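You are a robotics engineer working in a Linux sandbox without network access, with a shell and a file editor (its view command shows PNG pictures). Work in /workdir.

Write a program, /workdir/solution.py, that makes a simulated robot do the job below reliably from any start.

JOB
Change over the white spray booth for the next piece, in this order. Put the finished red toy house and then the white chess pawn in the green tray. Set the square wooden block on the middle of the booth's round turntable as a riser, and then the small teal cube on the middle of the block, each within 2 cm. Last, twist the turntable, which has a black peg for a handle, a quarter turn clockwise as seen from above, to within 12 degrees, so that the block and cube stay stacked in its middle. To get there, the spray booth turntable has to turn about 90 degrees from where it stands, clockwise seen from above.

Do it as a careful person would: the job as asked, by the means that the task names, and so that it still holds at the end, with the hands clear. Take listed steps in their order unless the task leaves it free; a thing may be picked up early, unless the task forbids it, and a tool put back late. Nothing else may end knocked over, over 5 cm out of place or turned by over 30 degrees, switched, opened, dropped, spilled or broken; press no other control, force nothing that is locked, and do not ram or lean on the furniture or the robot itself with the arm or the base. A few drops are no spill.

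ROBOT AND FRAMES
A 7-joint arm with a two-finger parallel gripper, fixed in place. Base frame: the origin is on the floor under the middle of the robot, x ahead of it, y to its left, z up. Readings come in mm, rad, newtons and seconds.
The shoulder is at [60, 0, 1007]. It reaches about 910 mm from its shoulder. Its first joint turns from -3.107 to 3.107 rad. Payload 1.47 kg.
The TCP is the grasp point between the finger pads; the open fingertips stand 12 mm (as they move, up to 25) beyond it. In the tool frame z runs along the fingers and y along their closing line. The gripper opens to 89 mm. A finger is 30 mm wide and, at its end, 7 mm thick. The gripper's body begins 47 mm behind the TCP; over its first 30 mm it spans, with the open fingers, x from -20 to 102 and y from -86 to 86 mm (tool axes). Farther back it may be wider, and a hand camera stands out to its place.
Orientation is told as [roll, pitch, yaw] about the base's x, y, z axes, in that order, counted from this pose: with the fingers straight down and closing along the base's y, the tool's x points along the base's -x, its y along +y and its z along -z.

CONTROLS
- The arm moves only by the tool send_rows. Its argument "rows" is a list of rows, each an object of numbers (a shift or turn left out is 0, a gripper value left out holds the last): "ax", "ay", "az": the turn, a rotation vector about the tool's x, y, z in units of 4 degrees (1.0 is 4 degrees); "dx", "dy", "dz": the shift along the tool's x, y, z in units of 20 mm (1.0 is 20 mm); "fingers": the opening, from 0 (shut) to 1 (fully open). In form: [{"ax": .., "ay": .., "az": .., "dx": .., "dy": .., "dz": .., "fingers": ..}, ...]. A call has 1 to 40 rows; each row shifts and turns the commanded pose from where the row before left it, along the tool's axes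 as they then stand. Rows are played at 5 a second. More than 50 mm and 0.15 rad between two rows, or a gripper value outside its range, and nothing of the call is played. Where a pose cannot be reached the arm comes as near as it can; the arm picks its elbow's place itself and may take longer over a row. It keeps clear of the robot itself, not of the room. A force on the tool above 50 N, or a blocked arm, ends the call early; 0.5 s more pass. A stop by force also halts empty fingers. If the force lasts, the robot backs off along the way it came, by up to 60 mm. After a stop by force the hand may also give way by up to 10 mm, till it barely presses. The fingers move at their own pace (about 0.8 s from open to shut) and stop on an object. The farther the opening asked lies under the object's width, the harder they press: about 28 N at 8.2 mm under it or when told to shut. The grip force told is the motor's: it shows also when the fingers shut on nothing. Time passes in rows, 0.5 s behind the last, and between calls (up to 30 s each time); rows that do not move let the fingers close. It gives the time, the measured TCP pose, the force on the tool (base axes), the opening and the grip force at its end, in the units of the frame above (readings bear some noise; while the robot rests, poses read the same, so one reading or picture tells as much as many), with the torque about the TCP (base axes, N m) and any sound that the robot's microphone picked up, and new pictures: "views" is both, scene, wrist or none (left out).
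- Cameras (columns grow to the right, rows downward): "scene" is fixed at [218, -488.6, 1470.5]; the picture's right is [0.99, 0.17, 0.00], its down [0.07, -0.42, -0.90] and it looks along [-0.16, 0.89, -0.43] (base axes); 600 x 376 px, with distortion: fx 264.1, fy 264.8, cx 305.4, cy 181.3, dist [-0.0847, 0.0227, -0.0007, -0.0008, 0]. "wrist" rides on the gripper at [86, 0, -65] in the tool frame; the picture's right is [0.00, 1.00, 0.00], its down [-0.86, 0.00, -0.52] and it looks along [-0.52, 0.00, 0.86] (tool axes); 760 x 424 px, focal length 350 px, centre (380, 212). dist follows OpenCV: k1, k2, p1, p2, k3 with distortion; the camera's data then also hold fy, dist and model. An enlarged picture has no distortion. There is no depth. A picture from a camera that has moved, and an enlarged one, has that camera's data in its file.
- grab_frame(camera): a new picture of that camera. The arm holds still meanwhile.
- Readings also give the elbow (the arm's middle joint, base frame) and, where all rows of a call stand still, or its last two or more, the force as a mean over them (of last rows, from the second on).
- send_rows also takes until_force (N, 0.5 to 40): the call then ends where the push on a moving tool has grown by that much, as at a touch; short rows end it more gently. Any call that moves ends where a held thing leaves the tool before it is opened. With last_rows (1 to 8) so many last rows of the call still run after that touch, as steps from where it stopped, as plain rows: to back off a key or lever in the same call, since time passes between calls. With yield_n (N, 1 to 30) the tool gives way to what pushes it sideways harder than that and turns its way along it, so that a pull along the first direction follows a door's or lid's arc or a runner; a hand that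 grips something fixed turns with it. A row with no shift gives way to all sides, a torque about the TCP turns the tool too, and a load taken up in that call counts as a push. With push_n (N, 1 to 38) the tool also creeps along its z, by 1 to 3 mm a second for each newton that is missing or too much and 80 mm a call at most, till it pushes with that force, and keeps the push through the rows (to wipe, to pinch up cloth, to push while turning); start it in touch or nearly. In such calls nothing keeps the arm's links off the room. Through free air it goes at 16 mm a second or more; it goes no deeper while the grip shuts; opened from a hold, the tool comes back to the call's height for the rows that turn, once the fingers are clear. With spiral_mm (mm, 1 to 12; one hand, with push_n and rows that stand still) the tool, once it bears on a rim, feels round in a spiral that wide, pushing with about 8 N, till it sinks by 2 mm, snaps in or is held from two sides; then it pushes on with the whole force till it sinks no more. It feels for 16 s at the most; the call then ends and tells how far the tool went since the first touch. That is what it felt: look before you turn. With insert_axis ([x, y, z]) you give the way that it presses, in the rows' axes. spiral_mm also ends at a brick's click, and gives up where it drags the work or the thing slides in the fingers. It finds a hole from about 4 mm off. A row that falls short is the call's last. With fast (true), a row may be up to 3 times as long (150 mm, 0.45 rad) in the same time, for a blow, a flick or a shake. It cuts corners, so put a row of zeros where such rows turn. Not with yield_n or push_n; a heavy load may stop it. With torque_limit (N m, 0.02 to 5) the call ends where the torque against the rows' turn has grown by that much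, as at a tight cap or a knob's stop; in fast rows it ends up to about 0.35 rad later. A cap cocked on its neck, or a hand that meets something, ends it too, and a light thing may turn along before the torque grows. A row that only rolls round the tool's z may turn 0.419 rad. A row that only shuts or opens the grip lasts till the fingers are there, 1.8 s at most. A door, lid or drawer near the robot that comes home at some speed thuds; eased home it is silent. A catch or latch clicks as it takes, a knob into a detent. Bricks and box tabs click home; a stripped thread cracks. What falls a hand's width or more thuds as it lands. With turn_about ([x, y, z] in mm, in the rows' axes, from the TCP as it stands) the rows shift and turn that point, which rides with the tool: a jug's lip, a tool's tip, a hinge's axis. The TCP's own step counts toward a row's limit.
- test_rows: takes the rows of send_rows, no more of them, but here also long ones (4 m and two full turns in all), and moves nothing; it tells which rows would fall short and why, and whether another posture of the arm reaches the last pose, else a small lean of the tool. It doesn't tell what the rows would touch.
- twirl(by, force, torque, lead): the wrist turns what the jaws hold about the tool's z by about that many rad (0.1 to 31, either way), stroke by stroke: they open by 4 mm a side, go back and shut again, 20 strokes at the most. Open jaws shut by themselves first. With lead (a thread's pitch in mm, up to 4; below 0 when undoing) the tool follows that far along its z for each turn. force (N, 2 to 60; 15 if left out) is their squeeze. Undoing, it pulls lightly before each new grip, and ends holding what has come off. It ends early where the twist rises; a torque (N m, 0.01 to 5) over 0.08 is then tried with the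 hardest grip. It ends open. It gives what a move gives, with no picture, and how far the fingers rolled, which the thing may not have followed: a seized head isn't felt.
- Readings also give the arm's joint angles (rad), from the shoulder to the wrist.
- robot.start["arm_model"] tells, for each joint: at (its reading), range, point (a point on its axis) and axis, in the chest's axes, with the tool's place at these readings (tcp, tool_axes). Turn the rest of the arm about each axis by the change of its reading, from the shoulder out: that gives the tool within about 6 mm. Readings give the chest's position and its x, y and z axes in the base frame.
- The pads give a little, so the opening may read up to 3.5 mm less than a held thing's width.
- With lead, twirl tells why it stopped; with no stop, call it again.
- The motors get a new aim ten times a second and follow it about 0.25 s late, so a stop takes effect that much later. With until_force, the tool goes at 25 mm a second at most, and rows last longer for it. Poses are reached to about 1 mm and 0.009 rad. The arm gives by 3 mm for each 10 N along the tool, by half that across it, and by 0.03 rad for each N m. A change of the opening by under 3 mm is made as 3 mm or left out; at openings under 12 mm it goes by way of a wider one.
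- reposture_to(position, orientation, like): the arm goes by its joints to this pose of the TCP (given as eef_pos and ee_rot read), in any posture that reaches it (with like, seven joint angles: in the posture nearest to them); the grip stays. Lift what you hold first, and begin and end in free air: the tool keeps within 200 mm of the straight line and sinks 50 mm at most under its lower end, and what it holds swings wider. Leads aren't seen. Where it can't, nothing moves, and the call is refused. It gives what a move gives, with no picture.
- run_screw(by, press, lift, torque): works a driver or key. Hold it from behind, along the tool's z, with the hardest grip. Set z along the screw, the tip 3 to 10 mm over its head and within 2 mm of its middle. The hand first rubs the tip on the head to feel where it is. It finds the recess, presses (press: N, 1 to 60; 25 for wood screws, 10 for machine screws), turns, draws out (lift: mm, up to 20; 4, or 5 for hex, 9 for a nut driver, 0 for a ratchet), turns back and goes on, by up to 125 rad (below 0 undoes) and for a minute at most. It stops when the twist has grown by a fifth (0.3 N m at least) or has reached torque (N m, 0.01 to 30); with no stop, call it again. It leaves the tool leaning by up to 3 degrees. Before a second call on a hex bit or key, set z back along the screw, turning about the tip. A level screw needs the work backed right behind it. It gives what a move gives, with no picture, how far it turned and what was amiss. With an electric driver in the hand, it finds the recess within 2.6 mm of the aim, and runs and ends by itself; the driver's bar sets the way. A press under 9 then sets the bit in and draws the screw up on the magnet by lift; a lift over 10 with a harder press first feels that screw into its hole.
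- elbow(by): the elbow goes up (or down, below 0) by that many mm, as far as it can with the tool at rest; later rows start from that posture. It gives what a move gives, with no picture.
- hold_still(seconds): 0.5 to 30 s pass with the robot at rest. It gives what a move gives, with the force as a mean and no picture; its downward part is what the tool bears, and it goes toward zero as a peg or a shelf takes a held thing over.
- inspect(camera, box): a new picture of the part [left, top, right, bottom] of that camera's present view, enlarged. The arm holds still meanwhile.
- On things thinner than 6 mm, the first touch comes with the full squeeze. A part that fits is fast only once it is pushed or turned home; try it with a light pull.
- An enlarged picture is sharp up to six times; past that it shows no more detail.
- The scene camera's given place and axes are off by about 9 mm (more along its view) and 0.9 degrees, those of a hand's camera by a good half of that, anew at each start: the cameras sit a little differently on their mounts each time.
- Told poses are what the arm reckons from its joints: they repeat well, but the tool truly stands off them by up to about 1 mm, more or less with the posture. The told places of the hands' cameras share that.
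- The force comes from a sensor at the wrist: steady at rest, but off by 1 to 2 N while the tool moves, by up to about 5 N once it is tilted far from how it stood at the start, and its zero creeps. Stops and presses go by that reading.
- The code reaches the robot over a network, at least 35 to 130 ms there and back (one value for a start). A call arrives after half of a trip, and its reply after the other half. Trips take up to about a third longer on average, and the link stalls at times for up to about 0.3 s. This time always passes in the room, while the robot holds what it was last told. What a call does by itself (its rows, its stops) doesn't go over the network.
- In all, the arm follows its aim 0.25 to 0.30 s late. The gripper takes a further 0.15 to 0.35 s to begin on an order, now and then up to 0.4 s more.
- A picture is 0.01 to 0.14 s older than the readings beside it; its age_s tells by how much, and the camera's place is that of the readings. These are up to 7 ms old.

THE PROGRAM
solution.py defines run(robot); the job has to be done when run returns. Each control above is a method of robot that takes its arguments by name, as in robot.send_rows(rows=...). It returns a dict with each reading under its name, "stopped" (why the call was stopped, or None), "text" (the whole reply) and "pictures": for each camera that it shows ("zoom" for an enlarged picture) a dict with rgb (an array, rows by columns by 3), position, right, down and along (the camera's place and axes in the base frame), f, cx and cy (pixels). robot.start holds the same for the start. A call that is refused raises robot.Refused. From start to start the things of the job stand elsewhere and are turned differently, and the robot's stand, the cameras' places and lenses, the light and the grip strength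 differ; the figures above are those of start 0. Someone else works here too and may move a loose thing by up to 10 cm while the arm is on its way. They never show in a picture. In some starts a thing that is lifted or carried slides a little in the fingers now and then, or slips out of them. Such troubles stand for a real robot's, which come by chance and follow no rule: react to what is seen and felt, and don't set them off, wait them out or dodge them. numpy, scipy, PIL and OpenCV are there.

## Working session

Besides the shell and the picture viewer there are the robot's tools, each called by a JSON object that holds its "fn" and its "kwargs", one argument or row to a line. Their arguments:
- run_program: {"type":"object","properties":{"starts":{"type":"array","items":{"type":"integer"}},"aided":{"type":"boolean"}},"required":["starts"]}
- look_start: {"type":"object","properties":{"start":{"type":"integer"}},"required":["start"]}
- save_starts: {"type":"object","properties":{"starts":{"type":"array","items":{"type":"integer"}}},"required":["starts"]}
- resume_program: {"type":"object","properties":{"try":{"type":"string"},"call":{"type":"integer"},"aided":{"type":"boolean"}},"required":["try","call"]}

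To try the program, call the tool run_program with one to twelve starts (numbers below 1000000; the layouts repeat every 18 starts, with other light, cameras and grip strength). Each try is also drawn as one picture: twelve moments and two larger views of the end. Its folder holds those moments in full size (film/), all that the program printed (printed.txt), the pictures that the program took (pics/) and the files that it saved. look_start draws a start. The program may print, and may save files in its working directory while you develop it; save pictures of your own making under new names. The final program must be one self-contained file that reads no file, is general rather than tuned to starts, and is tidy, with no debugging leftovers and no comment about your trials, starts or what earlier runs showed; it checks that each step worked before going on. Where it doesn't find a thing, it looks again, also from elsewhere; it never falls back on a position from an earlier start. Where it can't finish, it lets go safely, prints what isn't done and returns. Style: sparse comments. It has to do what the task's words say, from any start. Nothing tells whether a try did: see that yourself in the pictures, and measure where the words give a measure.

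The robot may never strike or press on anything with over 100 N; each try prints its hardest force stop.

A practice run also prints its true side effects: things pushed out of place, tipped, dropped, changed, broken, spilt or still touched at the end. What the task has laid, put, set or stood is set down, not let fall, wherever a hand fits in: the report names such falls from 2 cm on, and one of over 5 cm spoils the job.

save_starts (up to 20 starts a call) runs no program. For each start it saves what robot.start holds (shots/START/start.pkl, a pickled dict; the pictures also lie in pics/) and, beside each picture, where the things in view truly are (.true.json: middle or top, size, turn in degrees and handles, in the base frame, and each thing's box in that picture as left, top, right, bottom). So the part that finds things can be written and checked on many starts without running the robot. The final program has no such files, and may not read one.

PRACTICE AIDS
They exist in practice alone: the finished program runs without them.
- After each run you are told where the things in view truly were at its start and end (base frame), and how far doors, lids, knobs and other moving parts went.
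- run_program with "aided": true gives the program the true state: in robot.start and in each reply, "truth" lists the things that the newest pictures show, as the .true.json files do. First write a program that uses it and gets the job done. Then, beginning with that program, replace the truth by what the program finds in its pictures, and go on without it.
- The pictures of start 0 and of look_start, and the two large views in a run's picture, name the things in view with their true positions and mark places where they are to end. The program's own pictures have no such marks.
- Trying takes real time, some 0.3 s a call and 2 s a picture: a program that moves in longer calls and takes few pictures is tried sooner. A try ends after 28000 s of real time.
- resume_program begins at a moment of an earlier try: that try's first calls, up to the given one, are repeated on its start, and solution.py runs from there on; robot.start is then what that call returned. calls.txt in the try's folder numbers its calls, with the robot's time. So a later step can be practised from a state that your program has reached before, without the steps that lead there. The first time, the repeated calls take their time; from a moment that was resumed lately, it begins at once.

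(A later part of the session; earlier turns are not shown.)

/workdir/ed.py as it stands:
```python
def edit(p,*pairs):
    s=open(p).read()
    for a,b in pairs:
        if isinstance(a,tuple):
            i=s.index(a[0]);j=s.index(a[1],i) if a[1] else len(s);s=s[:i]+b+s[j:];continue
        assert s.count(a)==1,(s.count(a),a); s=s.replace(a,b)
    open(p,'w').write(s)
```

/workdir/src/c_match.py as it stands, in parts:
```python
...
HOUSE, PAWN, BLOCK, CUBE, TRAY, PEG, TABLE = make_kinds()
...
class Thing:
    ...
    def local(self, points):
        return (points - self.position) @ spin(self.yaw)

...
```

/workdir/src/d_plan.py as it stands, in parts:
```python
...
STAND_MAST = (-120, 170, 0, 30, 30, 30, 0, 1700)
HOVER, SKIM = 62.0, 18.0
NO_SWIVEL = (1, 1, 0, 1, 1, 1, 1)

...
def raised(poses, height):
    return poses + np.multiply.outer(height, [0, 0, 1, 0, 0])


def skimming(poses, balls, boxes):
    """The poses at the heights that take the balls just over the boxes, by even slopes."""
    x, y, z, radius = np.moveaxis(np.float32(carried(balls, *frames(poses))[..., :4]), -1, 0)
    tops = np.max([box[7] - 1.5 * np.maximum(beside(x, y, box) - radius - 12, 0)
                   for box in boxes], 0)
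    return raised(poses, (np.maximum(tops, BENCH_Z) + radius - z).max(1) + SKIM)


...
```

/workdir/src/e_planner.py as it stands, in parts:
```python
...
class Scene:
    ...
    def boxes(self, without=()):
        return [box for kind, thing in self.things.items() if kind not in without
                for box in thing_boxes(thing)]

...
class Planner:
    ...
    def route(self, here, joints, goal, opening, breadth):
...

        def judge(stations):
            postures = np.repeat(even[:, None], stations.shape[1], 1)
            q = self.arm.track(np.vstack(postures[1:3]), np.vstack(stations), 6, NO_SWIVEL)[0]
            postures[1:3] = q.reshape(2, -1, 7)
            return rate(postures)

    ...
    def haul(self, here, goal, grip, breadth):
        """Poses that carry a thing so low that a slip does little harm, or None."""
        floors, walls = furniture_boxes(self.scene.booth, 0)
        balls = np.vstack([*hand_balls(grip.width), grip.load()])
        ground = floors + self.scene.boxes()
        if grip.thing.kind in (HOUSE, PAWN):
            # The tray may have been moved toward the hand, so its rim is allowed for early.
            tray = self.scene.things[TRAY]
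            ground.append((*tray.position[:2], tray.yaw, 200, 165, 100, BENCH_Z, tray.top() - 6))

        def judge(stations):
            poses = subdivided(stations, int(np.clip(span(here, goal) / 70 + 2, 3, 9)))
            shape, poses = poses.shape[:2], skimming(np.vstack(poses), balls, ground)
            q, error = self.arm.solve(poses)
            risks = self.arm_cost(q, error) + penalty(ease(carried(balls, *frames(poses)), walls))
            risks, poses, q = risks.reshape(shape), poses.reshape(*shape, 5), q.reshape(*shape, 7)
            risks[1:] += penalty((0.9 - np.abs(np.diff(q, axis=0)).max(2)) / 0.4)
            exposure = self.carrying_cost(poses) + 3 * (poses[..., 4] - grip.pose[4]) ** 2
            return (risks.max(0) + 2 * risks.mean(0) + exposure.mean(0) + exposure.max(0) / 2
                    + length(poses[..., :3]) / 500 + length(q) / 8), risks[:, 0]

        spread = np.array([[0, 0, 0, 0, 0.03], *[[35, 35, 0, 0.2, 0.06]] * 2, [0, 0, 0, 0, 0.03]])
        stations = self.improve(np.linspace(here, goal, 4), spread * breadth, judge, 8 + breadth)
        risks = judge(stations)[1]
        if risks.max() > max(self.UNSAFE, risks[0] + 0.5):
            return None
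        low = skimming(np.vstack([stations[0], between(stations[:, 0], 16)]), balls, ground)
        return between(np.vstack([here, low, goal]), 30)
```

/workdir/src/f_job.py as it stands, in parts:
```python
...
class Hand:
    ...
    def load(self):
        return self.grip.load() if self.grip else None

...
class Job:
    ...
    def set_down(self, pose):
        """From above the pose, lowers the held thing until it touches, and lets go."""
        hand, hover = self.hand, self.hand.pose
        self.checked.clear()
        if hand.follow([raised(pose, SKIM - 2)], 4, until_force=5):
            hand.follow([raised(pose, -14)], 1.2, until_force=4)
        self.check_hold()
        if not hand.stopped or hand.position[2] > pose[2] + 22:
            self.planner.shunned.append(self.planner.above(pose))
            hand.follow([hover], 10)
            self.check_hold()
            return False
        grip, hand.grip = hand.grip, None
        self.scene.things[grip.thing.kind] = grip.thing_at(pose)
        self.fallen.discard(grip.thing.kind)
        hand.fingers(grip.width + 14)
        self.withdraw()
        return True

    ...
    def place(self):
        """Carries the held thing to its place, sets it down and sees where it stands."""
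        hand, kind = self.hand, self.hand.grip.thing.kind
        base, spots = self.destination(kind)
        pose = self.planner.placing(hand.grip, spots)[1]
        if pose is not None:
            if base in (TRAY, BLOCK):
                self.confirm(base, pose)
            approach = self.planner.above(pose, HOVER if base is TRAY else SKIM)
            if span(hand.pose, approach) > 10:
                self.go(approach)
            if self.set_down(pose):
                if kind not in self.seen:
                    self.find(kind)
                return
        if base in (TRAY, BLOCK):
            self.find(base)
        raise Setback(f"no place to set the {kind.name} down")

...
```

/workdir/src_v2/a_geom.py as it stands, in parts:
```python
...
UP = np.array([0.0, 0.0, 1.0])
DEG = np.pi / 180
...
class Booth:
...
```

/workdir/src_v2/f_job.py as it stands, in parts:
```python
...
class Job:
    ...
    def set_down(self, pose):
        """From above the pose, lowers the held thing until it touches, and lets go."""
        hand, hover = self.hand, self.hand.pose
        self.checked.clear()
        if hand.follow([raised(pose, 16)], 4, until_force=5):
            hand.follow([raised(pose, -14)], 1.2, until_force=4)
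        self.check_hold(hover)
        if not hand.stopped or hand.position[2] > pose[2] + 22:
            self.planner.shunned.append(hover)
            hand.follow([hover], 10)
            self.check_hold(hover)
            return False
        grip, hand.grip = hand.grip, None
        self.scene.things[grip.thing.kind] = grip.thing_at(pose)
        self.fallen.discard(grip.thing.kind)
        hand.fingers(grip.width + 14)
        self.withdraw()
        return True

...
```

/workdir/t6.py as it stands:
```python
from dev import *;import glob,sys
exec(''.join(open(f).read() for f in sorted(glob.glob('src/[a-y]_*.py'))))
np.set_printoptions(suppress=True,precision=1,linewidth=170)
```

```bash
cd /workdir && awk '/^PICK house/{f=1} f' runs/026_start11/log.txt | cut -c1-200 | sed -n 1,62p; python3 - <<'E'
exec(open('/workdir/t6.py').read())
D=pickle.load(open('runs/026_start11/data.pkl','rb'));B=Booth(*D[-1]['booth']);last={}
for d in D:
    for n in d['fresh']:
        t=d['truth'][n]
        if n in ('wooden block','green tray','toy house'):
            s=f"{B.local(t['centre']).round()} yaw {t['yaw']} tilt {t.get('tilt')} z {t['foot_top_z']}"
            if last.get(n)!=s: print(d['n'],n,s);last[n]=s
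E
```

```text
PICK house
  grip [ 17.  -5. 962.] h6 t35 w32 o58 cost 0.31 0.2s
  go [  17.   -5. 1024.] h6 t45
   #13 reposture_to n=0 {} t=28.4 z=1036.5 w=88.8 F=[0.0, 1.3, 0.9] q=[0.91, 0.0, 0.08, 2.09, -0.64, 0.48, 0.94] 
   #14 reposture_to n=0 {} t=30.1 z=1012.1 w=88.8 F=[0.1, 1.0, 0.7] q=[0.92, 0.13, 0.08, 2.01, -0.71, 0.41, 0.97] 
   #15 reposture_to n=0 {} t=31.6 z=1024.2 w=88.8 F=[-0.3, 1.0, 0.3] q=[0.96, 0.31, 0.01, 1.84, -0.26, 0.21, 0.31] 
  pic5 1.6s
FIND house
  go [ -99.    4. 1054.] h-4 t40
   #18 reposture_to n=0 {} t=35.6 z=991.7 w=88.8 F=[0.0, 1.1, 0.5] q=[1.03, 0.23, 0.03, 1.91, -0.44, 0.45, 0.68] 
   #19 reposture_to n=0 {} t=36.6 z=1026.0 w=88.8 F=[0.2, 1.1, 0.7] q=[1.01, 0.02, 0.02, 2.11, -0.47, 0.39, 0.65] 
   #20 reposture_to n=0 {} t=37.5 z=1054.0 w=88.8 F=[0.0, 1.2, 0.7] q=[1.02, -0.04, 0.05, 2.11, -0.52, 0.46, 0.75] 
  pic6 1.6s | peg 0.96 [ -1 -89 930] e[-2.3  0.6] | house 0.98 [-68   5 930] e[-1.  -0.8] -0
  grip [-75.   5. 962.] h4 t30 w32 o58 cost 0.06 0.1s
  go [ -75.    5. 1024.] h4 t38
   #23 reposture_to n=0 {} t=41.3 z=1024.5 w=88.8 F=[-0.2, 0.8, 0.3] q=[1.0, 0.06, 0.03, 2.08, -0.34, 0.36, 0.47] 
  pic7 1.3s | peg 0.95 [  0 -89 930] e[-1.4  0.9] | house 0.91 [-67   5 930] e[-0.1 -0.4] -0
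   #26 send_rows n=1 {} t=45.1 z=1024.7 w=58.1 F=[0.0, 0.9, 0.6] q=[1.0, 0.06, 0.03, 2.08, -0.35, 0.36, 0.47] 
   #27 send_rows n=18 {'until_force': 7} t=49.3 z=962.6 w=58.1 F=[0.1, 0.9, 0.3] q=[0.99, 0.18, 0.05, 2.04, -0.24, 0.41, 0.38] 
   #28 send_rows n=1 {} t=50.7 z=962.5 w=32.0 F=[0.0, 0.9, 0.4] q=[0.99, 0.18, 0.05, 2.04, -0.24, 0.41, 0.38] 
PLACE house
  go [-160.  393.  997.] h35 t30
   #29 send_rows n=18 {} t=55.7 z=980.1 w=32.0 F=[0.2, 0.8, 0.0] q=[1.17, 0.05, 0.27, 2.15, -0.28, 0.45, 0.44] 
   #30 reposture_to n=0 {} t=56.7 z=980.1 w=32.0 F=[0.1, 0.4, -0.2] q=[1.17, 0.05, 0.27, 2.15, -0.27, 0.45, 0.44] 
   #31 send_rows n=12 {} t=59.7 z=985.7 w=32.0 F=[0.3, 0.8, -0.3] q=[1.33, 0.42, 0.32, 1.68, -0.46, 0.54, 0.53] 
   #32 reposture_to n=0 {} t=60.8 z=985.4 w=32.0 F=[0.3, 0.6, -0.1] q=[1.58, 0.4, 0.02, 1.69, -0.26, 0.5, 0.4] 
   #33 send_rows n=4 {} t=62.3 z=996.3 w=32.0 F=[0.0, 0.6, 0.0] q=[1.58, 0.57, 0.06, 1.37, -0.23, 0.7, 0.36] 
  pic8 2.6s
FIND tray
  go [-216.  287. 1019.] h79 t40
   #36 send_rows n=9 {} t=69.0 z=985.4 w=32.0 F=[0.0, 0.5, -0.3] q=[1.43, 0.3, 0.15, 1.83, -0.12, 0.48, 0.12] 
   #37 send_rows n=3 {} t=70.5 z=983.6 w=32.0 F=[0.4, 0.5, -0.7] q=[1.29, 0.26, 0.28, 1.91, 0.06, 0.42, -0.24] 
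   #38 reposture_to n=0 {} t=71.6 z=983.6 w=32.0 F=[0.2, 0.2, -0.6] q=[1.48, 0.25, 0.07, 1.91, 0.18, 0.42, -0.33] 
   #39 send_rows n=3 {} t=72.7 z=982.9 w=32.0 F=[0.3, 0.4, -0.5] q=[1.32, 0.23, 0.21, 1.94, 0.43, 0.44, -0.74] 
   #40 reposture_to n=0 {} t=73.7 z=982.6 w=32.0 F=[0.4, 0.3, -0.8] q=[1.43, 0.23, 0.1, 1.94, 0.48, 0.45, -0.77] 
   #41 send_rows n=4 {} t=75.0 z=979.2 w=32.0 F=[0.7, -0.1, -0.9] q=[1.29, 0.22, 0.18, 1.93, 0.68, 0.6, -1.2] 
   #42 reposture_to n=0 {} t=75.9 z=980.0 w=32.0 F=[0.4, -0.1, -1.0] q=[1.35, 0.22, 0.11, 1.93, 0.72, 0.6, -1.23] 
   #43 send_rows n=2 {} t=76.9 z=1018.4 w=32.0 F=[0.7, 0.1, -0.9] q=[1.33, 0.17, 0.12, 1.9, 0.74, 0.66, -1.23] 
  pic9 2.9s
  go [-178.  208. 1020.] h94 t60
   #46 send_rows n=9 {} t=83.7 z=977.5 w=32.0 F=[0.5, -0.2, -1.2] q=[1.2, 0.22, 0.02, 1.92, 0.93, 0.86, -1.69] 
   #47 send_rows n=6 {} t=85.6 z=1020.0 w=32.0 F=[0.7, -0.6, -0.9] q=[1.06, 0.25, 0.06, 1.86, 1.2, 1.11, -1.96] 
  pic10 3.3s | tray 0.68/0.8 [-177  464  900] e[ 1.  -6.9] 0
!! SETBACK place things have moved
PLACE house
  go [-220.  438.  997.] h84 t30
   #50 send_rows n=9 {} t=92.9 z=958.6 w=32.0 F=[0.3, -0.1, 0.3] q=[1.25, 0.22, 0.11, 2.0, 1.05, 0.62, -1.64] 
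   #51 send_rows n=5 {} t=94.5 z=980.0 w=32.0 F=[0.8, 0.3, -1.0] q=[1.42, 0.23, 0.12, 1.97, 0.82, 0.39, -1.15] 
   #52 send_rows n=9 {} t=97.0 z=984.3 w=32.0 F=[0.0, 0.0, -0.4] q=[1.61, 0.52, 0.01, 1.48, 0.44, 0.71, -0.83] 
   #53 send_rows n=3 {} t=98.2 z=995.5 w=32.0 F=[0.6, 0.5, -1.4] q=[1.62, 0.61, 0.02, 1.27, 0.38, 0.86, -0.81] 
  pic11 1.2s
FIND tray
  go [-215.  377. 1006.] h66 t30
   #56 send_rows n=13 {} t=104.3 z=1006.2 w=32.0 F=[0.2, 0.2, -0.7] q=[1.71, 0.4, -0.13, 1.6, 0.34, 0.68, -0.55] 
  pic12 1.1s
  go [-208.  265. 1020.] h81 t60
   #59 send_rows n=5 {} t=108.7 z=978.8 w=32.0 F=[0.2, -0.2, -1.5] q=[1.54, 0.27, 0.03, 1.88, 0.64, 0.48, -0.99] 
   #60 send_rows n=6 {} t=110.5 z=974.4 w=32.0 F=[0.7, 0.1, -1.0] q=[1.33, 0.19, 0.11, 2.01, 1.04, 0.5, -1.49] 
   #61 send_rows n=4 {} t=111.8 z=969.4 w=32.0 F=[0.8, 0.2, -0.9] q=[1.22, 0.21, 0.15, 2.05, 1.45, 0.66, -1.98] 
   #62 send_rows n=2 {} t=112.8 z=1019.9 w=32.0 F=[0.7, 0.2, -1.0] q=[1.2, 0.13, 0.15, 2.03, 1.39, 0.72, -1.88] 
  pic13 1.2s
  go [-230.  367. 1083.] h16 t20
1 green tray [-188.  411.  917.] yaw -152.0 tilt 0 z [900.0, 935.0]
1 toy house [ 31.  -0. 952.] yaw 49.0 tilt 0 z [930.0, 974.0]
1 wooden block [-249.  186.  915.] yaw -51.0 tilt 0 z [900.0, 930.0]
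5 toy house [-64.   7. 952.] yaw 49.0 tilt 0 z [930.0, 974.0]
8 green tray [-175.  471.  917.] yaw -140.0 tilt 0 z [900.0, 935.0]
8 toy house [-176.  378.  961.] yaw -146.0 tilt 90 z [941.0, 981.0]
8 wooden block [-288.  195.  915.] yaw -40.0 tilt 0 z [900.0, 930.0]
9 toy house [-215.  270.  980.] yaw -50.0 tilt 101 z [956.0, 1003.0]
10 toy house [-173.  205.  977.] yaw -39.0 tilt 121 z [948.0, 1006.0]
```

View /workdir/runs/026_start11/film.png

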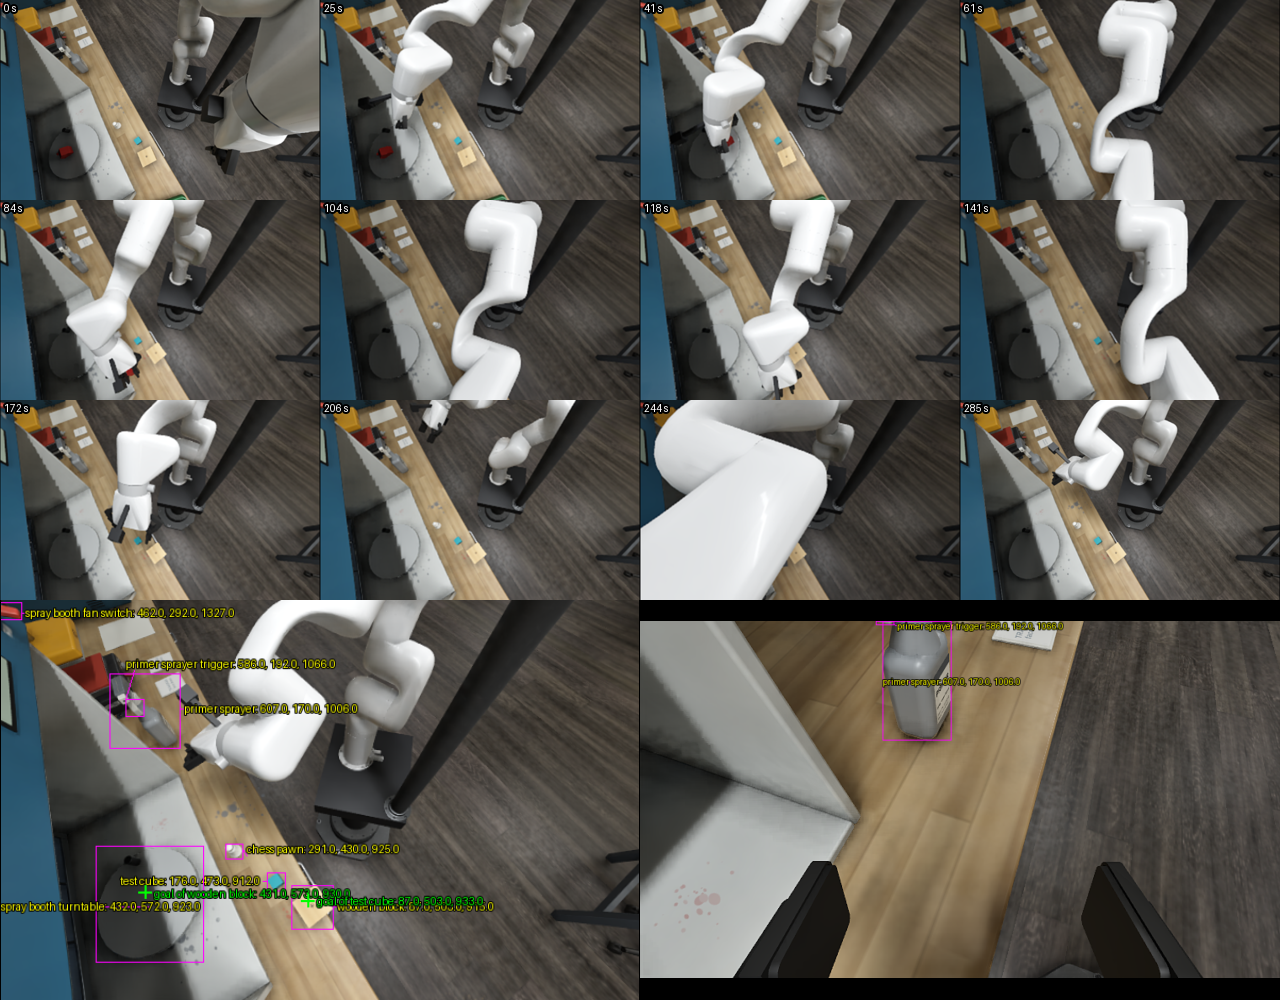

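```bash
cd /workdir && cat > t22.py <<'E'
exec(open('/workdir/t6.py').read())
import os
NM={'house':'toy house','pawn':'chess pawn','block':'wooden block','cube':'test cube'}
n=0
for R in sorted(glob.glob('runs/0*')):
    if not os.path.exists(R+'/data.pkl'): continue
    try: D=pickle.load(open(R+'/data.pkl','rb'))
    except Exception: continue
    for d in D:
        h=d.get('held')
        if h and NM[h[0]] in d['fresh'] and h[1]==0:
            t=d['truth'][NM[h[0]]];c=np.array(t['centre']);K={'house':HOUSE,'pawn':PAWN,'block':BLOCK,'cube':CUBE}[h[0]]
            e=c-(h[2]+UP*K.rests[0].size[2]/2);n+=1
            if np.linalg.norm(e)>4.5 or t['tilt']>13: print(R[5:],d['n'],h[0],e,t['tilt'],round(d['pose'][4]/DEG))
print(n)
E
python3 t22.py | head -60; grep -c . /dev/null; for r in 026_start0 026_start15; do grep -B7 -A14 'slipped' runs/$r/log.txt | cut -c1-170; done; grep -B16 -A3 'cube was missed' runs/026_start15/log.txt | cut -c1-170
```

```text
012_start0 7 pawn [3.7 4.5 1.6] 15 40
012_start13 27 pawn [1.1 9.6 1.5] 120 40
012_start13 28 pawn [ 1.6  1.2 -2.1] 99 20
015_start4 9 block [ 0.2  0.2 -9.7] 9 45
016_start13 16 cube [-3.6 -2.4 -3.9] 9 40
016_start8 19 cube [-4.9 -3.5 -1.6] 10 40
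019_start5 18 cube [-0.6 -4.4 -2.5] 10 40
025_start15 15 block [0.2 1.5 1. ] 170 45
025_start5 12 block [-0.3  3.2 -2.2] 14 50
025_start5 16 cube [-0.9 -4.5 -4.7] 8 40
026_start11 8 house [ -4.7 -31.  -24.8] 90 30
026_start11 9 house [ 14.6 -20.3 -28.1] 101 40
026_start11 10 house [  8.6  -5.9 -32.4] 121 60
101
0
   #69 send_rows n=14 {'until_force': 7} t=137.3 z=945.5 w=45.9 F=[-0.5, -0.3, 0.2] q=[0.51, -0.55, -0.08, 2.8, 0.71, 0.48, -1.18] 
   #70 send_rows n=1 {} t=139.0 z=945.6 w=19.0 F=[-0.5, -0.3, 0.3] q=[0.51, -0.55, -0.08, 2.8, 0.71, 0.48, -1.18] 
PLACE pawn
  go [ -67.  369. 1010.] h-46 t44
   #71 send_rows n=4 {} t=141.1 z=963.2 w=0.0 F=[-0.6, -0.4, -0.4] q=[0.45, -0.66, 0.15, 2.83, 0.63, 0.49, -0.85] stopped in row 4: the held thing left the tool; the comm
   #72 send_rows n=4 {} t=142.6 z=1002.3 w=0.0 F=[-0.5, -0.3, -0.1] q=[0.4, -0.73, 0.15, 2.75, 0.56, 0.64, -0.79] 
   #73 send_rows n=1 {} t=144.4 z=1002.3 w=88.7 F=[-0.4, -0.2, -0.2] q=[0.4, -0.73, 0.15, 2.75, 0.56, 0.64, -0.78] 
!! SETBACK go the pawn slipped out
FIND pawn
  go [-267.   94. 1043.] h6 t40
   #74 reposture_to n=0 {} t=145.8 z=1042.7 w=88.7 F=[-0.6, 0.1, 0.0] q=[0.39, -1.18, -0.01, 2.89, 0.44, 0.84, -0.72] 
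  pic15 8.6s | cube 0.70 [-283  136  900] e[-0.4 -0.6] -1 | block 0.93 [-246  255  900] e[-1.6 -1.4] -0 | pawn1 0.97 [-231   79  900] e[-0.8 -0.2] 83
PICK pawn
  grip [-219.   82.  932.] h14 t35 w30 o56 cost 0.05 0.6s
  go [-219.   82.  994.] h14 t35
   #77 reposture_to n=0 {} t=157.7 z=994.6 w=88.7 F=[-0.6, 0.0, -0.4] q=[0.44, -0.79, -0.01, 2.81, 0.53, 0.68, -0.95] 
  pic16 2.9s | block 0.93 [-246  255  900] e[-1.6 -1.4] -0 | pawn1 0.84 [-230   78  900] e[ 0.  -0.6] 83
   #80 send_rows n=1 {} t=163.1 z=994.5 w=56.1 F=[-0.7, -0.3, -0.3] q=[0.44, -0.79, -0.01, 2.81, 0.53, 0.67, -0.95] 
   #81 send_rows n=14 {'until_force': 7} t=166.6 z=931.8 w=55.8 F=[-0.7, -0.1, -0.7] q=[0.55, -0.67, -0.07, 2.92, 0.65, 0.44, -1.08] 
   #82 send_rows n=1 {} t=168.6 z=931.8 w=29.9 F=[-0.7, -0.2, -0.2] q=[0.55, -0.67, -0.07, 2.92, 0.66, 0.43, -1.09] 
PLACE pawn
  go [-74. 353. 997.] h-46 t43
   #48 send_rows n=14 {'until_force': 7} t=91.0 z=944.2 w=46.0 F=[-0.3, -0.4, -0.3] q=[0.17, -0.22, 0.06, 2.53, -0.78, 0.38, 1.17] 
   #49 send_rows n=1 {} t=92.4 z=944.8 w=19.6 F=[-0.3, -0.3, 0.0] q=[0.17, -0.22, 0.06, 2.53, -0.78, 0.39, 1.17] 
PLACE pawn
  go [ -48.  396. 1010.] h-40 t45
   #50 send_rows n=11 {} t=97.3 z=969.3 w=0.0 F=[-0.5, 0.0, 0.1] q=[0.29, -0.47, 0.34, 2.64, -0.68, 0.6, 1.41] stopped in row 11: the held thing left the tool; the comman
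   #51 send_rows n=4 {} t=98.8 z=1002.0 w=0.0 F=[-0.1, -0.6, 0.0] q=[0.34, -0.52, 0.3, 2.6, -0.6, 0.69, 1.31] 
   #52 send_rows n=1 {} t=100.6 z=1002.0 w=88.9 F=[-0.2, -0.2, -0.3] q=[0.34, -0.52, 0.3, 2.6, -0.6, 0.69, 1.31] 
!! SETBACK go the pawn slipped out
FIND pawn
  go [-241.   95. 1026.] h-49 t50
   #53 reposture_to n=0 {} t=102.2 z=1026.4 w=88.9 F=[-0.1, -0.3, -0.1] q=[0.97, -0.91, 0.03, 2.83, -0.93, 0.95, 1.52] 
  pic9 10.7s | pawn1 0.97 [-198   29  900] e[ 0.8 -1.2] -85
PICK pawn
  grip [-192.   20.  932.] h-60 t40 w30 o56 cost 0.10 0.5s
  go [-192.   20.  994.] h-60 t40
   #56 reposture_to n=0 {} t=116.0 z=994.0 w=88.9 F=[-0.4, -0.3, -0.2] q=[0.62, -0.53, 0.03, 2.64, -0.82, 0.76, 1.46] 
  pic10 3.9s | pawn1 0.79 [-198   29  900] e[ 0.5 -1.6] -85
   #59 send_rows n=1 {} t=122.5 z=994.1 w=56.1 F=[-0.3, -0.2, -0.1] q=[0.62, -0.52, 0.04, 2.63, -0.82, 0.76, 1.47] 
   #60 send_rows n=14 {'until_force': 7} t=126.0 z=931.8 w=56.1 F=[-0.1, -0.5, 0.2] q=[0.54, -0.41, 0.07, 2.71, -0.99, 0.6, 1.67] 
   #61 send_rows n=1 {} t=128.0 z=932.2 w=29.7 F=[0.2, -0.4, 0.0] q=[0.54, -0.42, 0.07, 2.71, -0.99, 0.59, 1.66] 
PLACE pawn
  go [-33. 383. 997.] h-40 t50
  go [-293.  126.  994.] h-76 t45
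   #100 reposture_to n=0 {} t=213.2 z=987.8 w=88.9 F=[0.2, -0.5, 0.1] q=[0.43, -0.18, 0.04, 2.37, 0.61, 0.52, -0.98] 
   #101 reposture_to n=0 {} t=216.5 z=1018.0 w=88.9 F=[0.1, -0.4, -0.1] q=[0.8, -0.83, 0.03, 2.79, -0.73, 0.76, 1.23] 
   #102 reposture_to n=0 {} t=218.3 z=993.5 w=88.9 F=[-0.1, -0.5, 0.2] q=[1.24, -0.66, 0.05, 2.68, -0.73, 1.42, 2.05] 
  pic16 1.2s | cube 0.97 [-290  115  900] e[ 0.6 -0.9] 0
   #105 send_rows n=1 {} t=222.1 z=993.4 w=50.8 F=[-0.3, -0.6, -0.1] q=[1.23, -0.66, 0.05, 2.68, -0.73, 1.42, 2.05] 
   #106 send_rows n=14 {'until_force': 7} t=225.6 z=931.4 w=50.8 F=[0.0, -0.5, -0.1] q=[1.19, -0.55, 0.06, 2.78, -0.77, 1.26, 2.19] 
   #107 send_rows n=1 {} t=227.2 z=931.2 w=0.0 F=[0.0, -0.5, -0.1] q=[1.19, -0.55, 0.06, 2.78, -0.77, 1.26, 2.19] 
   #108 send_rows n=1 {} t=228.9 z=931.2 w=51.3 F=[-0.2, -0.4, 0.2] q=[1.19, -0.55, 0.06, 2.78, -0.77, 1.26, 2.19] 
   #109 send_rows n=7 {} t=230.9 z=994.7 w=51.3 F=[0.1, -0.5, -0.3] q=[1.21, -0.65, 0.06, 2.67, -0.72, 1.42, 2.06] 
   #110 send_rows n=1 {} t=232.4 z=994.7 w=88.9 F=[0.1, -0.5, -0.1] q=[1.21, -0.65, 0.06, 2.67, -0.72, 1.42, 2.06] 
  pic17 1.3s
FIND cube
  go [-355.  164. 1029.] h-38 t40
   #113 reposture_to n=0 {} t=236.5 z=1029.0 w=88.9 F=[0.3, -0.9, -0.3] q=[1.59, -1.36, 0.04, 2.88, -0.66, 1.54, 1.47] 
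  pic18 1.8s | cube 0.97 [-233  180  900] e[ 0.4 -0.2] 0
!! SETBACK pick the cube was missed
PICK cube
  grip [-235.  190.  932.] h-77 t45 w25 o51 cost 0.28 0.2s
  go [-235.  190.  994.] h-77 t45
```

```bash
cd /workdir && export OMP_NUM_THREADS=1 OPENBLAS_NUM_THREADS=1 && python3 - <<'E'
from ed import edit
edit('src/d_plan.py',("HOVER, SKIM = 62.0, 18.0\n","""HOVER = 62.0
# Should they slip, block and cube must not fall far enough to tumble, while house and pawn
# must not be left dangling low enough to catch the tray.
CLEARANCE = {HOUSE: 45.0, PAWN: 45.0, BLOCK: 18.0, CUBE: 18.0}
"""),
("def skimming(poses, balls, boxes):","def skimming(poses, balls, boxes, clearance):"),(".max(1) + SKIM)",".max(1) + clearance)"))
edit('src/e_planner.py',(("        ground = floors + self.scene.boxes()","        def judge(stations):\n            poses = sub"),"""        ground = floors + self.scene.boxes(), CLEARANCE[grip.thing.kind]

"""),("skimming(np.vstack(poses), balls, ground)","skimming(np.vstack(poses), balls, *ground)"),("16)]), balls, ground)","16)]), balls, *ground)"))
edit('src/f_job.py',("raised(pose, SKIM - 2)","raised(pose, 16)"),("HOVER if base is TRAY else SKIM)","HOVER if base is TRAY else CLEARANCE[kind])"))
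E
./mk.sh; python3 fake.py 0 4 all | cut -c1-200
```

```text
0 ok  gap 23@take peg q6 0.14@after house err 0 rows 411 hops 23 ref 0 shun 0 8s | ho h-9t35 0.3 | pa h-43t35 0.1 | bl h35t35 0.1 | cu h86t45 0.3 | pe h39t35 0.1 | pe h70t40 0.2
      ho: n106 umin -234/48/-88 h 51/79; pa: n82 umin -212/-187/-63 h 46/79; bl: n55 umin -247/-247/-0 h 19/43; cu: n63 umin -284/-284/-0 h 18/48;
1 ok  gap 17@take peg q6 0.17@take house err 0 rows 406 hops 20 ref 0 shun 0 8s | ho h-6t35 0.3 | pa h47t35 0.1 | bl h-41t40 0.1 | cu h42t45 0.2 | pe h14t35 0.3 | pe h11t30 0.1
      ho: n72 umin -220/-26/-122 h 46/80; pa: n97 umin -205/-176/-106 h 48/89; bl: n62 umin -285/-285/-0 h 20/47; cu: n61 umin -263/-263/-0 h 18/48;
2 ok  gap 15@after house q6 0.18@after house err 0 rows 407 hops 20 ref 0 shun 0 8s | ho h-22t35 0.1 | pa h-39t35 0.1 | bl h-22t35 0.1 | cu h-24t50 0.3 | pe h26t35 0.2 | pe h23t35 0.1
      ho: n88 umin -207/-25/-165 h 51/79; pa: n69 umin -228/-228/-107 h 45/79; bl: n57 umin -272/-272/-0 h 18/45; cu: n57 umin -244/-244/-0 h 19/48;
3 ok  gap 17@take house q6 0.26@take peg err 0 rows 405 hops 16 ref 0 shun 0 7s | ho h8t30 0.2 | pa h9t25 0.0 | bl h-24t35 0.1 | cu h70t45 0.2 | pe h7t35 0.3 | pe h19t35 0.1
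      ho: n60 umin -202/-62/-174 h 46/80; pa: n75 umin -267/-267/-229 h 50/86; bl: n39 umin -192/-192/-0 h 18/42; cu: n73 umin -284/-284/0 h 18/49;
flagged 0
```

{"fn": "run_program", "kwargs": {
  "starts": [11,14,17,18,19,20,21,22,23,24,25,26],
  "aided": true
}}

```text
start 11: the program ran to its end; ended at 340 s after 151 calls; force stops 0; side effects: none; picture: runs/027_start11/film.png
truly, at the start (base frame, mm): toy house middle [451.0, 590.0, 952.0], turned 49.0 degrees; green tray middle [5.0, 726.0, 917.0], turned -152.0 degrees; chess pawn middle [291.0, 430.0, 925.0], turned -153.0 degrees; wooden block middle [121.0, 524.0, 915.0], turned -51.0 degrees; spray booth turntable top top [431.0, 573.0, 930.0], turned -45.0 degrees; test cube middle [176.0, 473.0, 912.0], turned 51.0 degrees; spray booth turntable middle [432.0, 572.0, 923.0], turned to 0.0 degrees (shut 0.0, open 360.0)
truly, at the end (base frame, mm): toy house middle [-29.0, 705.0, 920.0], turned 38.0 degrees; green tray middle [5.0, 726.0, 917.0], turned -152.0 degrees; chess pawn middle [41.0, 744.0, 929.0], turned -163.0 degrees; wooden block middle [429.0, 574.0, 945.0], turned -140.0 degrees; spray booth turntable top top [431.0, 573.0, 930.0], turned -134.0 degrees; test cube middle [429.0, 575.0, 972.0], turned -93.0 degrees; spray booth turntable middle [431.0, 572.0, 923.0], turned to -89.1 degrees (shut 0.0, open 360.0); primed drawer middle [239.0, 591.0, 719.0], slid to 0.0 (shut 0.0, open 380.0)
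truly, parts that move: spray booth turntable turns from 0 (shut) to 360 (open) degrees: 0 at the start, -89.1 to 0.3 on the way, -89.1 at the end; spray booth fan switch turns from 0 (shut) to 50 (open) degrees: -0 at the start, -0 to -0 on the way, -0 at the end; primer sprayer trigger turns from 0 (shut) to 20 (open) degrees: -0 at the start, -0 to -0 on the way, -0 at the end; primed drawer slides from 0 (shut) to 380 (open) mm: 0 at the start, 0 to 0 on the way, 0 at the end
 go the house slipped out;  go the house slipped out
calls 151 pics 24 cpu 87

start 14: the simulator could not run this start; take another

start 17: the simulator could not run this start; take another

start 18: the program ran to its end; ended at 309 s after 135 calls; force stops 1, the hardest at 50 N; side effects: none; picture: runs/027_start18/film.png
truly, at the start (base frame, mm): toy house middle [619.0, 312.0, 952.0], turned -70.0 degrees; green tray middle [227.0, 513.0, 917.0], turned -42.0 degrees; chess pawn middle [396.0, 202.0, 925.0], turned 64.0 degrees; wooden block middle [218.0, 296.0, 915.0], turned -174.0 degrees; spray booth turntable top top [573.0, 290.0, 930.0], turned -45.0 degrees; test cube middle [276.0, 185.0, 912.0], turned 125.0 degrees; spray booth turntable middle [574.0, 289.0, 923.0], turned to -0.0 degrees (shut 0.0, open 360.0)
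truly, at the end (base frame, mm): toy house middle [212.0, 524.0, 926.0], turned -55.0 degrees; green tray middle [227.0, 513.0, 917.0], turned -42.0 degrees; chess pawn middle [271.0, 502.0, 929.0], turned 51.0 degrees; wooden block middle [573.0, 290.0, 945.0], turned 58.0 degrees; spray booth turntable top top [573.0, 290.0, 930.0], turned -136.0 degrees; test cube middle [573.0, 290.0, 972.0], turned -32.0 degrees; spray booth turntable middle [572.0, 289.0, 923.0], turned to -91.2 degrees (shut 0.0, open 360.0); primed drawer middle [380.0, 309.0, 719.0], slid to 0.0 (shut 0.0, open 380.0); hand brush middle [0.0, 778.0, 939.0], turned 50.0 degrees
truly, parts that move: spray booth turntable turns from 0 (shut) to 360 (open) degrees: -0 at the start, -91.2 to -0 on the way, -91.2 at the end; primed drawer slides from 0 (shut) to 380 (open) mm: 0 at the start, 0 to 0 on the way, 0 at the end; spray booth fan switch turns from 0 (shut) to 50 (open) degrees: -0 at the start, -0 to -0 on the way, -0 at the end; primer sprayer trigger turns from 0 (shut) to 20 (open) degrees: -0 at the start, -0 to -0 on the way, -0 at the end; moulds drawer slides from 0 (shut) to 380 (open) mm: 0 at the start, 0 to 0 on the way, 0 at the end
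 go the way was not free
calls 135 pics 21 cpu 86

start 19: the simulator could not run this start; take another

start 20: the program ran to its end; ended at 365 s after 165 calls; force stops 0; side effects: none; picture: runs/027_start20/film.png
truly, at the start (base frame, mm): toy house middle [463.0, 505.0, 952.0], turned -60.0 degrees; green tray middle [44.0, 754.0, 917.0], turned 29.0 degrees; chess pawn middle [224.0, 457.0, 925.0], turned 47.0 degrees; wooden block middle [85.0, 535.0, 915.0], turned 156.0 degrees; spray booth turntable top top [431.0, 573.0, 930.0], turned -45.0 degrees; test cube middle [158.0, 501.0, 912.0], turned 145.0 degrees; spray booth turntable middle [432.0, 572.0, 923.0], turned to 0.0 degrees (shut 0.0, open 360.0)
truly, at the end (base frame, mm): toy house middle [28.0, 741.0, 926.0], turned -2.0 degrees; green tray middle [44.0, 754.0, 917.0], turned 29.0 degrees; chess pawn middle [82.0, 773.0, 929.0], turned 58.0 degrees; wooden block middle [429.0, 574.0, 945.0], turned 87.0 degrees; spray booth turntable top top [431.0, 573.0, 930.0], turned -135.0 degrees; test cube middle [429.0, 574.0, 972.0], turned 87.0 degrees; spray booth turntable middle [431.0, 572.0, 923.0], turned to -89.7 degrees (shut 0.0, open 360.0)
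truly, parts that move: spray booth turntable turns from 0 (shut) to 360 (open) degrees: 0 at the start, -89.7 to 0.2 on the way, -89.7 at the end; primed drawer slides from 0 (shut) to 380 (open) mm: 0 at the start, 0 to 0 on the way, 0 at the end

calls 165 pics 25 cpu 87

start 21: the program did not end by itself; ended at 30 s after 15 calls; force stops 0; side effects: none; picture: runs/027_start21/film.png
truly, at the start (base frame, mm): toy house middle [396.0, 591.0, 952.0], turned -112.0 degrees; green tray middle [27.0, 775.0, 917.0], turned 23.0 degrees; chess pawn middle [304.0, 392.0, 925.0], turned 127.0 degrees; wooden block middle [155.0, 647.0, 915.0], turned -32.0 degrees; spray booth turntable top top [431.0, 643.0, 930.0], turned -45.0 degrees; test cube middle [67.0, 605.0, 912.0], turned 158.0 degrees; spray booth turntable middle [432.0, 642.0, 923.0], turned to -0.0 degrees (shut 0.0, open 360.0)
truly, at the end (base frame, mm): toy house middle [396.0, 591.0, 952.0], turned -112.0 degrees; green tray middle [27.0, 775.0, 917.0], turned 23.0 degrees; chess pawn middle [304.0, 392.0, 925.0], turned 127.0 degrees; wooden block middle [155.0, 647.0, 915.0], turned -32.0 degrees; spray booth turntable top top [431.0, 643.0, 930.0], turned -45.0 degrees; test cube middle [67.0, 605.0, 912.0], turned 158.0 degrees; spray booth turntable middle [432.0, 642.0, 923.0], turned to -0.0 degrees (shut 0.0, open 360.0); primer sprayer trigger middle [590.0, 259.0, 1066.0], turned to -0.0 degrees (shut 0.0, open 20.0); primer sprayer middle [611.0, 238.0, 1006.0], turned -45.0 degrees; primed drawer middle [239.0, 662.0, 719.0], slid to 0.0 (shut 0.0, open 380.0)
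truly, parts that move: spray booth turntable turns from 0 (shut) to 360 (open) degrees: -0 at the start, -0 to -0 on the way, -0 at the end; primer sprayer trigger turns from 0 (shut) to 20 (open) degrees: -0 at the start, -0 to -0 on the way, -0 at the end; primed drawer slides from 0 (shut) to 380 (open) mm: 0 at the start, 0 to 0 on the way, 0 at the end

start 22: the program ran to its end; ended at 320 s after 143 calls; force stops 0; side effects: none; picture: runs/027_start22/film.png
truly, at the start (base frame, mm): toy house middle [636.0, 97.0, 952.0], turned -108.0 degrees; green tray middle [432.0, 534.0, 917.0], turned 89.0 degrees; chess pawn middle [403.0, -124.0, 925.0], turned 26.0 degrees; wooden block middle [427.0, 324.0, 915.0], turned -9.0 degrees; spray booth turntable top top [660.0, 150.0, 930.0], turned -90.0 degrees; test cube middle [421.0, 390.0, 912.0], turned 78.0 degrees; spray booth turntable middle [660.0, 149.0, 923.0], turned to 0.0 degrees (shut 0.0, open 360.0)
truly, at the end (base frame, mm): toy house middle [430.0, 573.0, 920.0], turned -70.0 degrees; green tray middle [432.0, 534.0, 917.0], turned 89.0 degrees; chess pawn middle [431.0, 495.0, 929.0], turned 107.0 degrees; wooden block middle [661.0, 151.0, 945.0], turned -136.0 degrees; spray booth turntable top top [660.0, 150.0, 930.0], turned 179.0 degrees; test cube middle [660.0, 152.0, 972.0], turned -47.0 degrees; spray booth turntable middle [659.0, 150.0, 923.0], turned to -90.9 degrees (shut 0.0, open 360.0); primed drawer middle [537.0, 299.0, 719.0], slid to 0.0 (shut 0.0, open 380.0)
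truly, parts that move: spray booth turntable turns from 0 (shut) to 360 (open) degrees: 0 at the start, -90.9 to 0.1 on the way, -90.9 at the end; primer sprayer trigger turns from 0 (shut) to 20 (open) degrees: -0 at the start, -0 to -0 on the way, -0 at the end; primed drawer slides from 0 (shut) to 380 (open) mm: 0 at the start, 0 to 0 on the way, 0 at the end; moulds drawer slides from 0 (shut) to 380 (open) mm: 0 at the start, 0 to 0 on the way, 0 at the end
REFUSED reposture_to it found no way there; nothing moved [-0.05, -; REFUSED reposture_to it found no way there; nothing moved [-0.05, -;  go the house slipped out
calls 143 pics 24 cpu 94

start 23: the program ran to its end; ended at 328 s after 148 calls; force stops 0; side effects: none; picture: runs/027_start23/film.png
truly, at the start (base frame, mm): toy house middle [285.0, 580.0, 952.0], turned -165.0 degrees; green tray middle [-20.0, 754.0, 917.0], turned -98.0 degrees; chess pawn middle [201.0, 472.0, 925.0], turned 127.0 degrees; wooden block middle [56.0, 572.0, 915.0], turned 134.0 degrees; spray booth turntable top top [361.0, 573.0, 930.0], turned -45.0 degrees; test cube middle [108.0, 450.0, 912.0], turned -42.0 degrees; spray booth turntable middle [362.0, 572.0, 923.0], turned to 0.0 degrees (shut 0.0, open 360.0); spray booth fan switch middle [391.0, 292.0, 1327.0], turned to -0.0 degrees (shut 0.0, open 50.0); primer sprayer trigger middle [473.0, 234.0, 1066.0], turned to -0.0 degrees (shut 0.0, open 20.0)
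truly, at the end (base frame, mm): toy house middle [-41.0, 737.0, 926.0], turned 166.0 degrees; green tray middle [-20.0, 755.0, 917.0], turned -98.0 degrees; chess pawn middle [-16.0, 795.0, 929.0], turned 76.0 degrees; wooden block middle [362.0, 572.0, 945.0], turned 2.0 degrees; spray booth turntable top top [361.0, 573.0, 930.0], turned -136.0 degrees; test cube middle [362.0, 572.0, 972.0], turned -88.0 degrees; spray booth turntable middle [360.0, 572.0, 923.0], turned to -90.8 degrees (shut 0.0, open 360.0); primed drawer middle [168.0, 591.0, 719.0], slid to 0.0 (shut 0.0, open 380.0)
truly, parts that move: spray booth turntable turns from 0 (shut) to 360 (open) degrees: 0 at the start, -90.8 to 0 on the way, -90.8 at the end; spray booth fan switch turns from 0 (shut) to 50 (open) degrees: -0 at the start, -0 to -0 on the way, -0 at the end; primer sprayer trigger turns from 0 (shut) to 20 (open) degrees: -0 at the start, -0 to -0 on the way, -0 at the end; primed drawer slides from 0 (shut) to 380 (open) mm: 0 at the start, 0 to 0 on the way, 0 at the end; moulds drawer slides from 0 (shut) to 380 (open) mm: 0 at the start, 0 to 0 on the way, 0 at the end

calls 148 pics 21 cpu 80

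start 24: the simulator could not run this start; take another

start 25: the program ran to its end; ended at 299 s after 132 calls; force stops 0; side effects: none; picture: runs/027_start25/film.png
truly, at the start (base frame, mm): toy house middle [432.0, 498.0, 952.0], turned 125.0 degrees; green tray middle [15.0, 706.0, 917.0], turned 31.0 degrees; chess pawn middle [295.0, 346.0, 925.0], turned -34.0 degrees; wooden block middle [99.0, 577.0, 915.0], turned 38.0 degrees; test cube middle [181.0, 484.0, 912.0], turned -10.0 degrees; spray booth turntable middle [432.0, 572.0, 923.0], turned to 0.0 degrees (shut 0.0, open 360.0); spray booth fan switch middle [462.0, 292.0, 1327.0], turned to -0.0 degrees (shut 0.0, open 50.0); primer sprayer trigger middle [542.0, 235.0, 1066.0], turned to -0.0 degrees (shut 0.0, open 20.0)
truly, at the end (base frame, mm): toy house middle [32.0, 718.0, 926.0], turned -179.0 degrees; green tray middle [15.0, 706.0, 917.0], turned 31.0 degrees; chess pawn middle [-19.0, 686.0, 929.0], turned -33.0 degrees; wooden block middle [432.0, 572.0, 945.0], turned -93.0 degrees; spray booth turntable top top [431.0, 573.0, 930.0], turned -134.0 degrees; test cube middle [434.0, 572.0, 972.0], turned -3.0 degrees; spray booth turntable middle [431.0, 572.0, 923.0], turned to -89.3 degrees (shut 0.0, open 360.0); primed drawer middle [239.0, 591.0, 719.0], slid to 0.0 (shut 0.0, open 380.0)
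truly, parts that move: spray booth turntable turns from 0 (shut) to 360 (open) degrees: 0 at the start, -89.3 to 0.4 on the way, -89.3 at the end; spray booth fan switch turns from 0 (shut) to 50 (open) degrees: -0 at the start, -0 to -0 on the way, -0 at the end; primer sprayer trigger turns from 0 (shut) to 20 (open) degrees: -0 at the start, -0 to -0 on the way, -0 at the end; primed drawer slides from 0 (shut) to 380 (open) mm: 0 at the start, 0 to 0 on the way, 0 at the end; moulds drawer slides from 0 (shut) to 380 (open) mm: 0 at the start, 0 to 0 on the way, 0 at the end

calls 132 pics 21 cpu 78

start 26: the simulator could not run this start; take another
```

```bash
cd /workdir; free -m; ls runs | tail -14; ls -la runs/027_start21; cat runs/027_start21/printed.txt | tail; tail -5 runs/027_start21/calls.txt | cut -c1-200; ls runs/027_start14 2>&1; dmesg 2>/dev/null | tail -3; cat /sys/fs/cgroup/memory.events /sys/fs/cgroup/memory.peak 2>/dev/null
```

```text
               total        used        free      shared  buff/cache   available
Mem:            3984         268        3811          13          57        3715
Swap:              0           0           0
026_start15
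026_start16
027_start11
027_start14
027_start17
027_start18
027_start19
027_start20
027_start21
027_start22
027_start23
027_start24
027_start25
027_start26
total 1256
drwxr-xr-x  4 agent agent    4096 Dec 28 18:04 .
drwxr-xr-x 54 agent agent    4096 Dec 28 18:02 ..
-rw-r--r--  1 agent agent     312 Jan  1  1970 calls.txt
drwxr-xr-x  2 agent agent    4096 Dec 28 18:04 film
-rw-r--r--  1 agent agent 1185820 Jan  1  1970 film.png
drwxr-xr-x  2 agent agent    4096 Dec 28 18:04 pics
-rw-r--r--  1 agent agent       0 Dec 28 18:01 printed.txt
-rw-r--r--  1 agent agent   75603 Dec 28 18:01 solution.py
11 24.1 s hold_still
12 24.2 s grab_frame
13 28.8 s reposture_to
14 29.9 s hold_still
15 30.0 s grab_frame
pics
printed.txt
solution.py
```

```bash
cd /workdir && grep -B14 -A12 'way was not free' runs/027_start18/log.txt | cut -c1-230; python3 - <<'E'
import pickle
C=pickle.load(open('runs/027_start18/calls.pkl','rb'))
for i,(k,a,r) in enumerate(C):
    if r.get('stopped') and 'changed by' not in r['stopped']: print(i,k,a,r['text'][:1200])
E
```

```text
  go [-156.  -25. 1094.] h9 t40
   #1 reposture_to n=0 {} t=2.3 z=1154.4 w=88.8 F=[0.5, -0.5, 0.1] q=[0.69, -0.81, -0.0, 2.19, 0.25, 1.68, -1.26] 
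   #2 reposture_to n=0 {} t=3.6 z=1119.3 w=88.8 F=[0.5, -0.4, -0.4] q=[0.56, -0.72, 0.0, 2.33, 0.3, 1.26, -0.85] 
   #3 reposture_to n=0 {} t=5.1 z=1094.3 w=88.8 F=[0.5, -0.5, -0.4] q=[0.49, -0.64, -0.0, 2.5, 0.48, 0.69, -0.74] 
  pic1 4.4s | peg 0.95 [ -1 -88 930] e[-0.7  0.8] | pawn 0.76 [-187   64  900] e[-1.1 -0.5] | house 0.99 [ 47 -15 930] e[-2.   1.1] 0
  go [-388.  165. 1094.] h2 t40
   #6 reposture_to n=0 {} t=13.2 z=1207.2 w=88.8 F=[-9.9, -7.3, 2.4] q=[0.4, -0.83, 0.05, 2.64, -0.72, 0.12, 0.39] the force on the tool passed its limit at 50 N (the readings
!! SETBACK go the way was not free
  go [-352.  198. 1119.] h-13 t30
   #7 reposture_to n=0 {} t=15.5 z=1118.9 w=88.8 F=[0.4, -0.2, -0.3] q=[1.32, -1.28, 0.02, 2.59, -0.34, 1.44, 0.74] 
  pic2 42.2s | block 0.99 [-249  255  900] e[-2.3 -0.4] -0 | cube 0.94 [-285  136  900] e[-1.4 -0.1] 3 | pawn 0.98 [-188   64  900] e[-1.   0.5]
  go [-224.  320. 1115.] h44 t40
   #10 reposture_to n=0 {} t=19.1 z=1114.9 w=88.8 F=[0.5, -0.3, -0.5] q=[1.08, -0.83, 0.0, 2.56, 0.41, 0.81, -0.66] 
  pic3 4.6s | block 0.99 [-245  257  900] e[-0.6 -1.2] -0 | tray 0.89 [-85 402 900] e[-1.8 -1.4] 0
FIND peg
  go [-123.  -69. 1047.] h-9 t40
   #13 reposture_to n=0 {} t=29.0 z=1076.5 w=88.8 F=[0.1, -0.3, -0.5] q=[0.79, -0.87, -0.0, 2.65, 0.45, 0.85, -0.78] 
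   #14 reposture_to n=0 {} t=30.8 z=1043.9 w=88.8 F=[0.3, -0.7, -0.4] q=[0.4, -0.64, -0.01, 2.61, 0.48, 0.67, -0.81] 
   #15 reposture_to n=0 {} t=33.0 z=1047.2 w=88.8 F=[0.3, -0.6, -0.6] q=[0.28, -0.32, -0.01, 2.4, 0.55, 0.46, -0.79] 
  pic4 1.3s | peg 0.98 [  0 -90 930] e[-1.   0.3] | house 0.83 [ 47 -17 930] e[-2.  -0.1] -3
6 reposture_to {'position': [182.24071095919305, 131.67970501707737, 1094.4488309831643], 'orientation': [-8.620544789117446e-08, 0.6981317000520915, -2.321389398867387], 'like': [0.8332933621621794, -1.7742799523689032, 0.0, 2.832616940324123, -0.008371778945891188, 1.3850909328687093, 0.01137118304422215]} t: 13.2
eef_pos: [431.1, 212.9, 1207.2]
ee_rot: [0.836, 1.065, -1.904]
wrist_force: [-9.9, -7.3, 2.4]
wrist_torque: [1.18, -1.25, 0.81]
gripper_width: 88.8
gripper_force: 0.0
joint angles: [0.403, -0.826, 0.047, 2.639, -0.724, 0.124, 0.394]
elbow: [-105.9, -68.2, 1243.8]
chest position: [-0.1, -0.1, 1007.0]
chest axes: [[1.0, 0.0, 0.0], [0.0, 1.0, 0.0], [0.0, 0.0, 1.0]]
stops so far: 1, the hardest at 50 N
stopped: the force on the tool passed its limit at 50 N (the readings are from after the stop); the commanded pose is now the measured one
```

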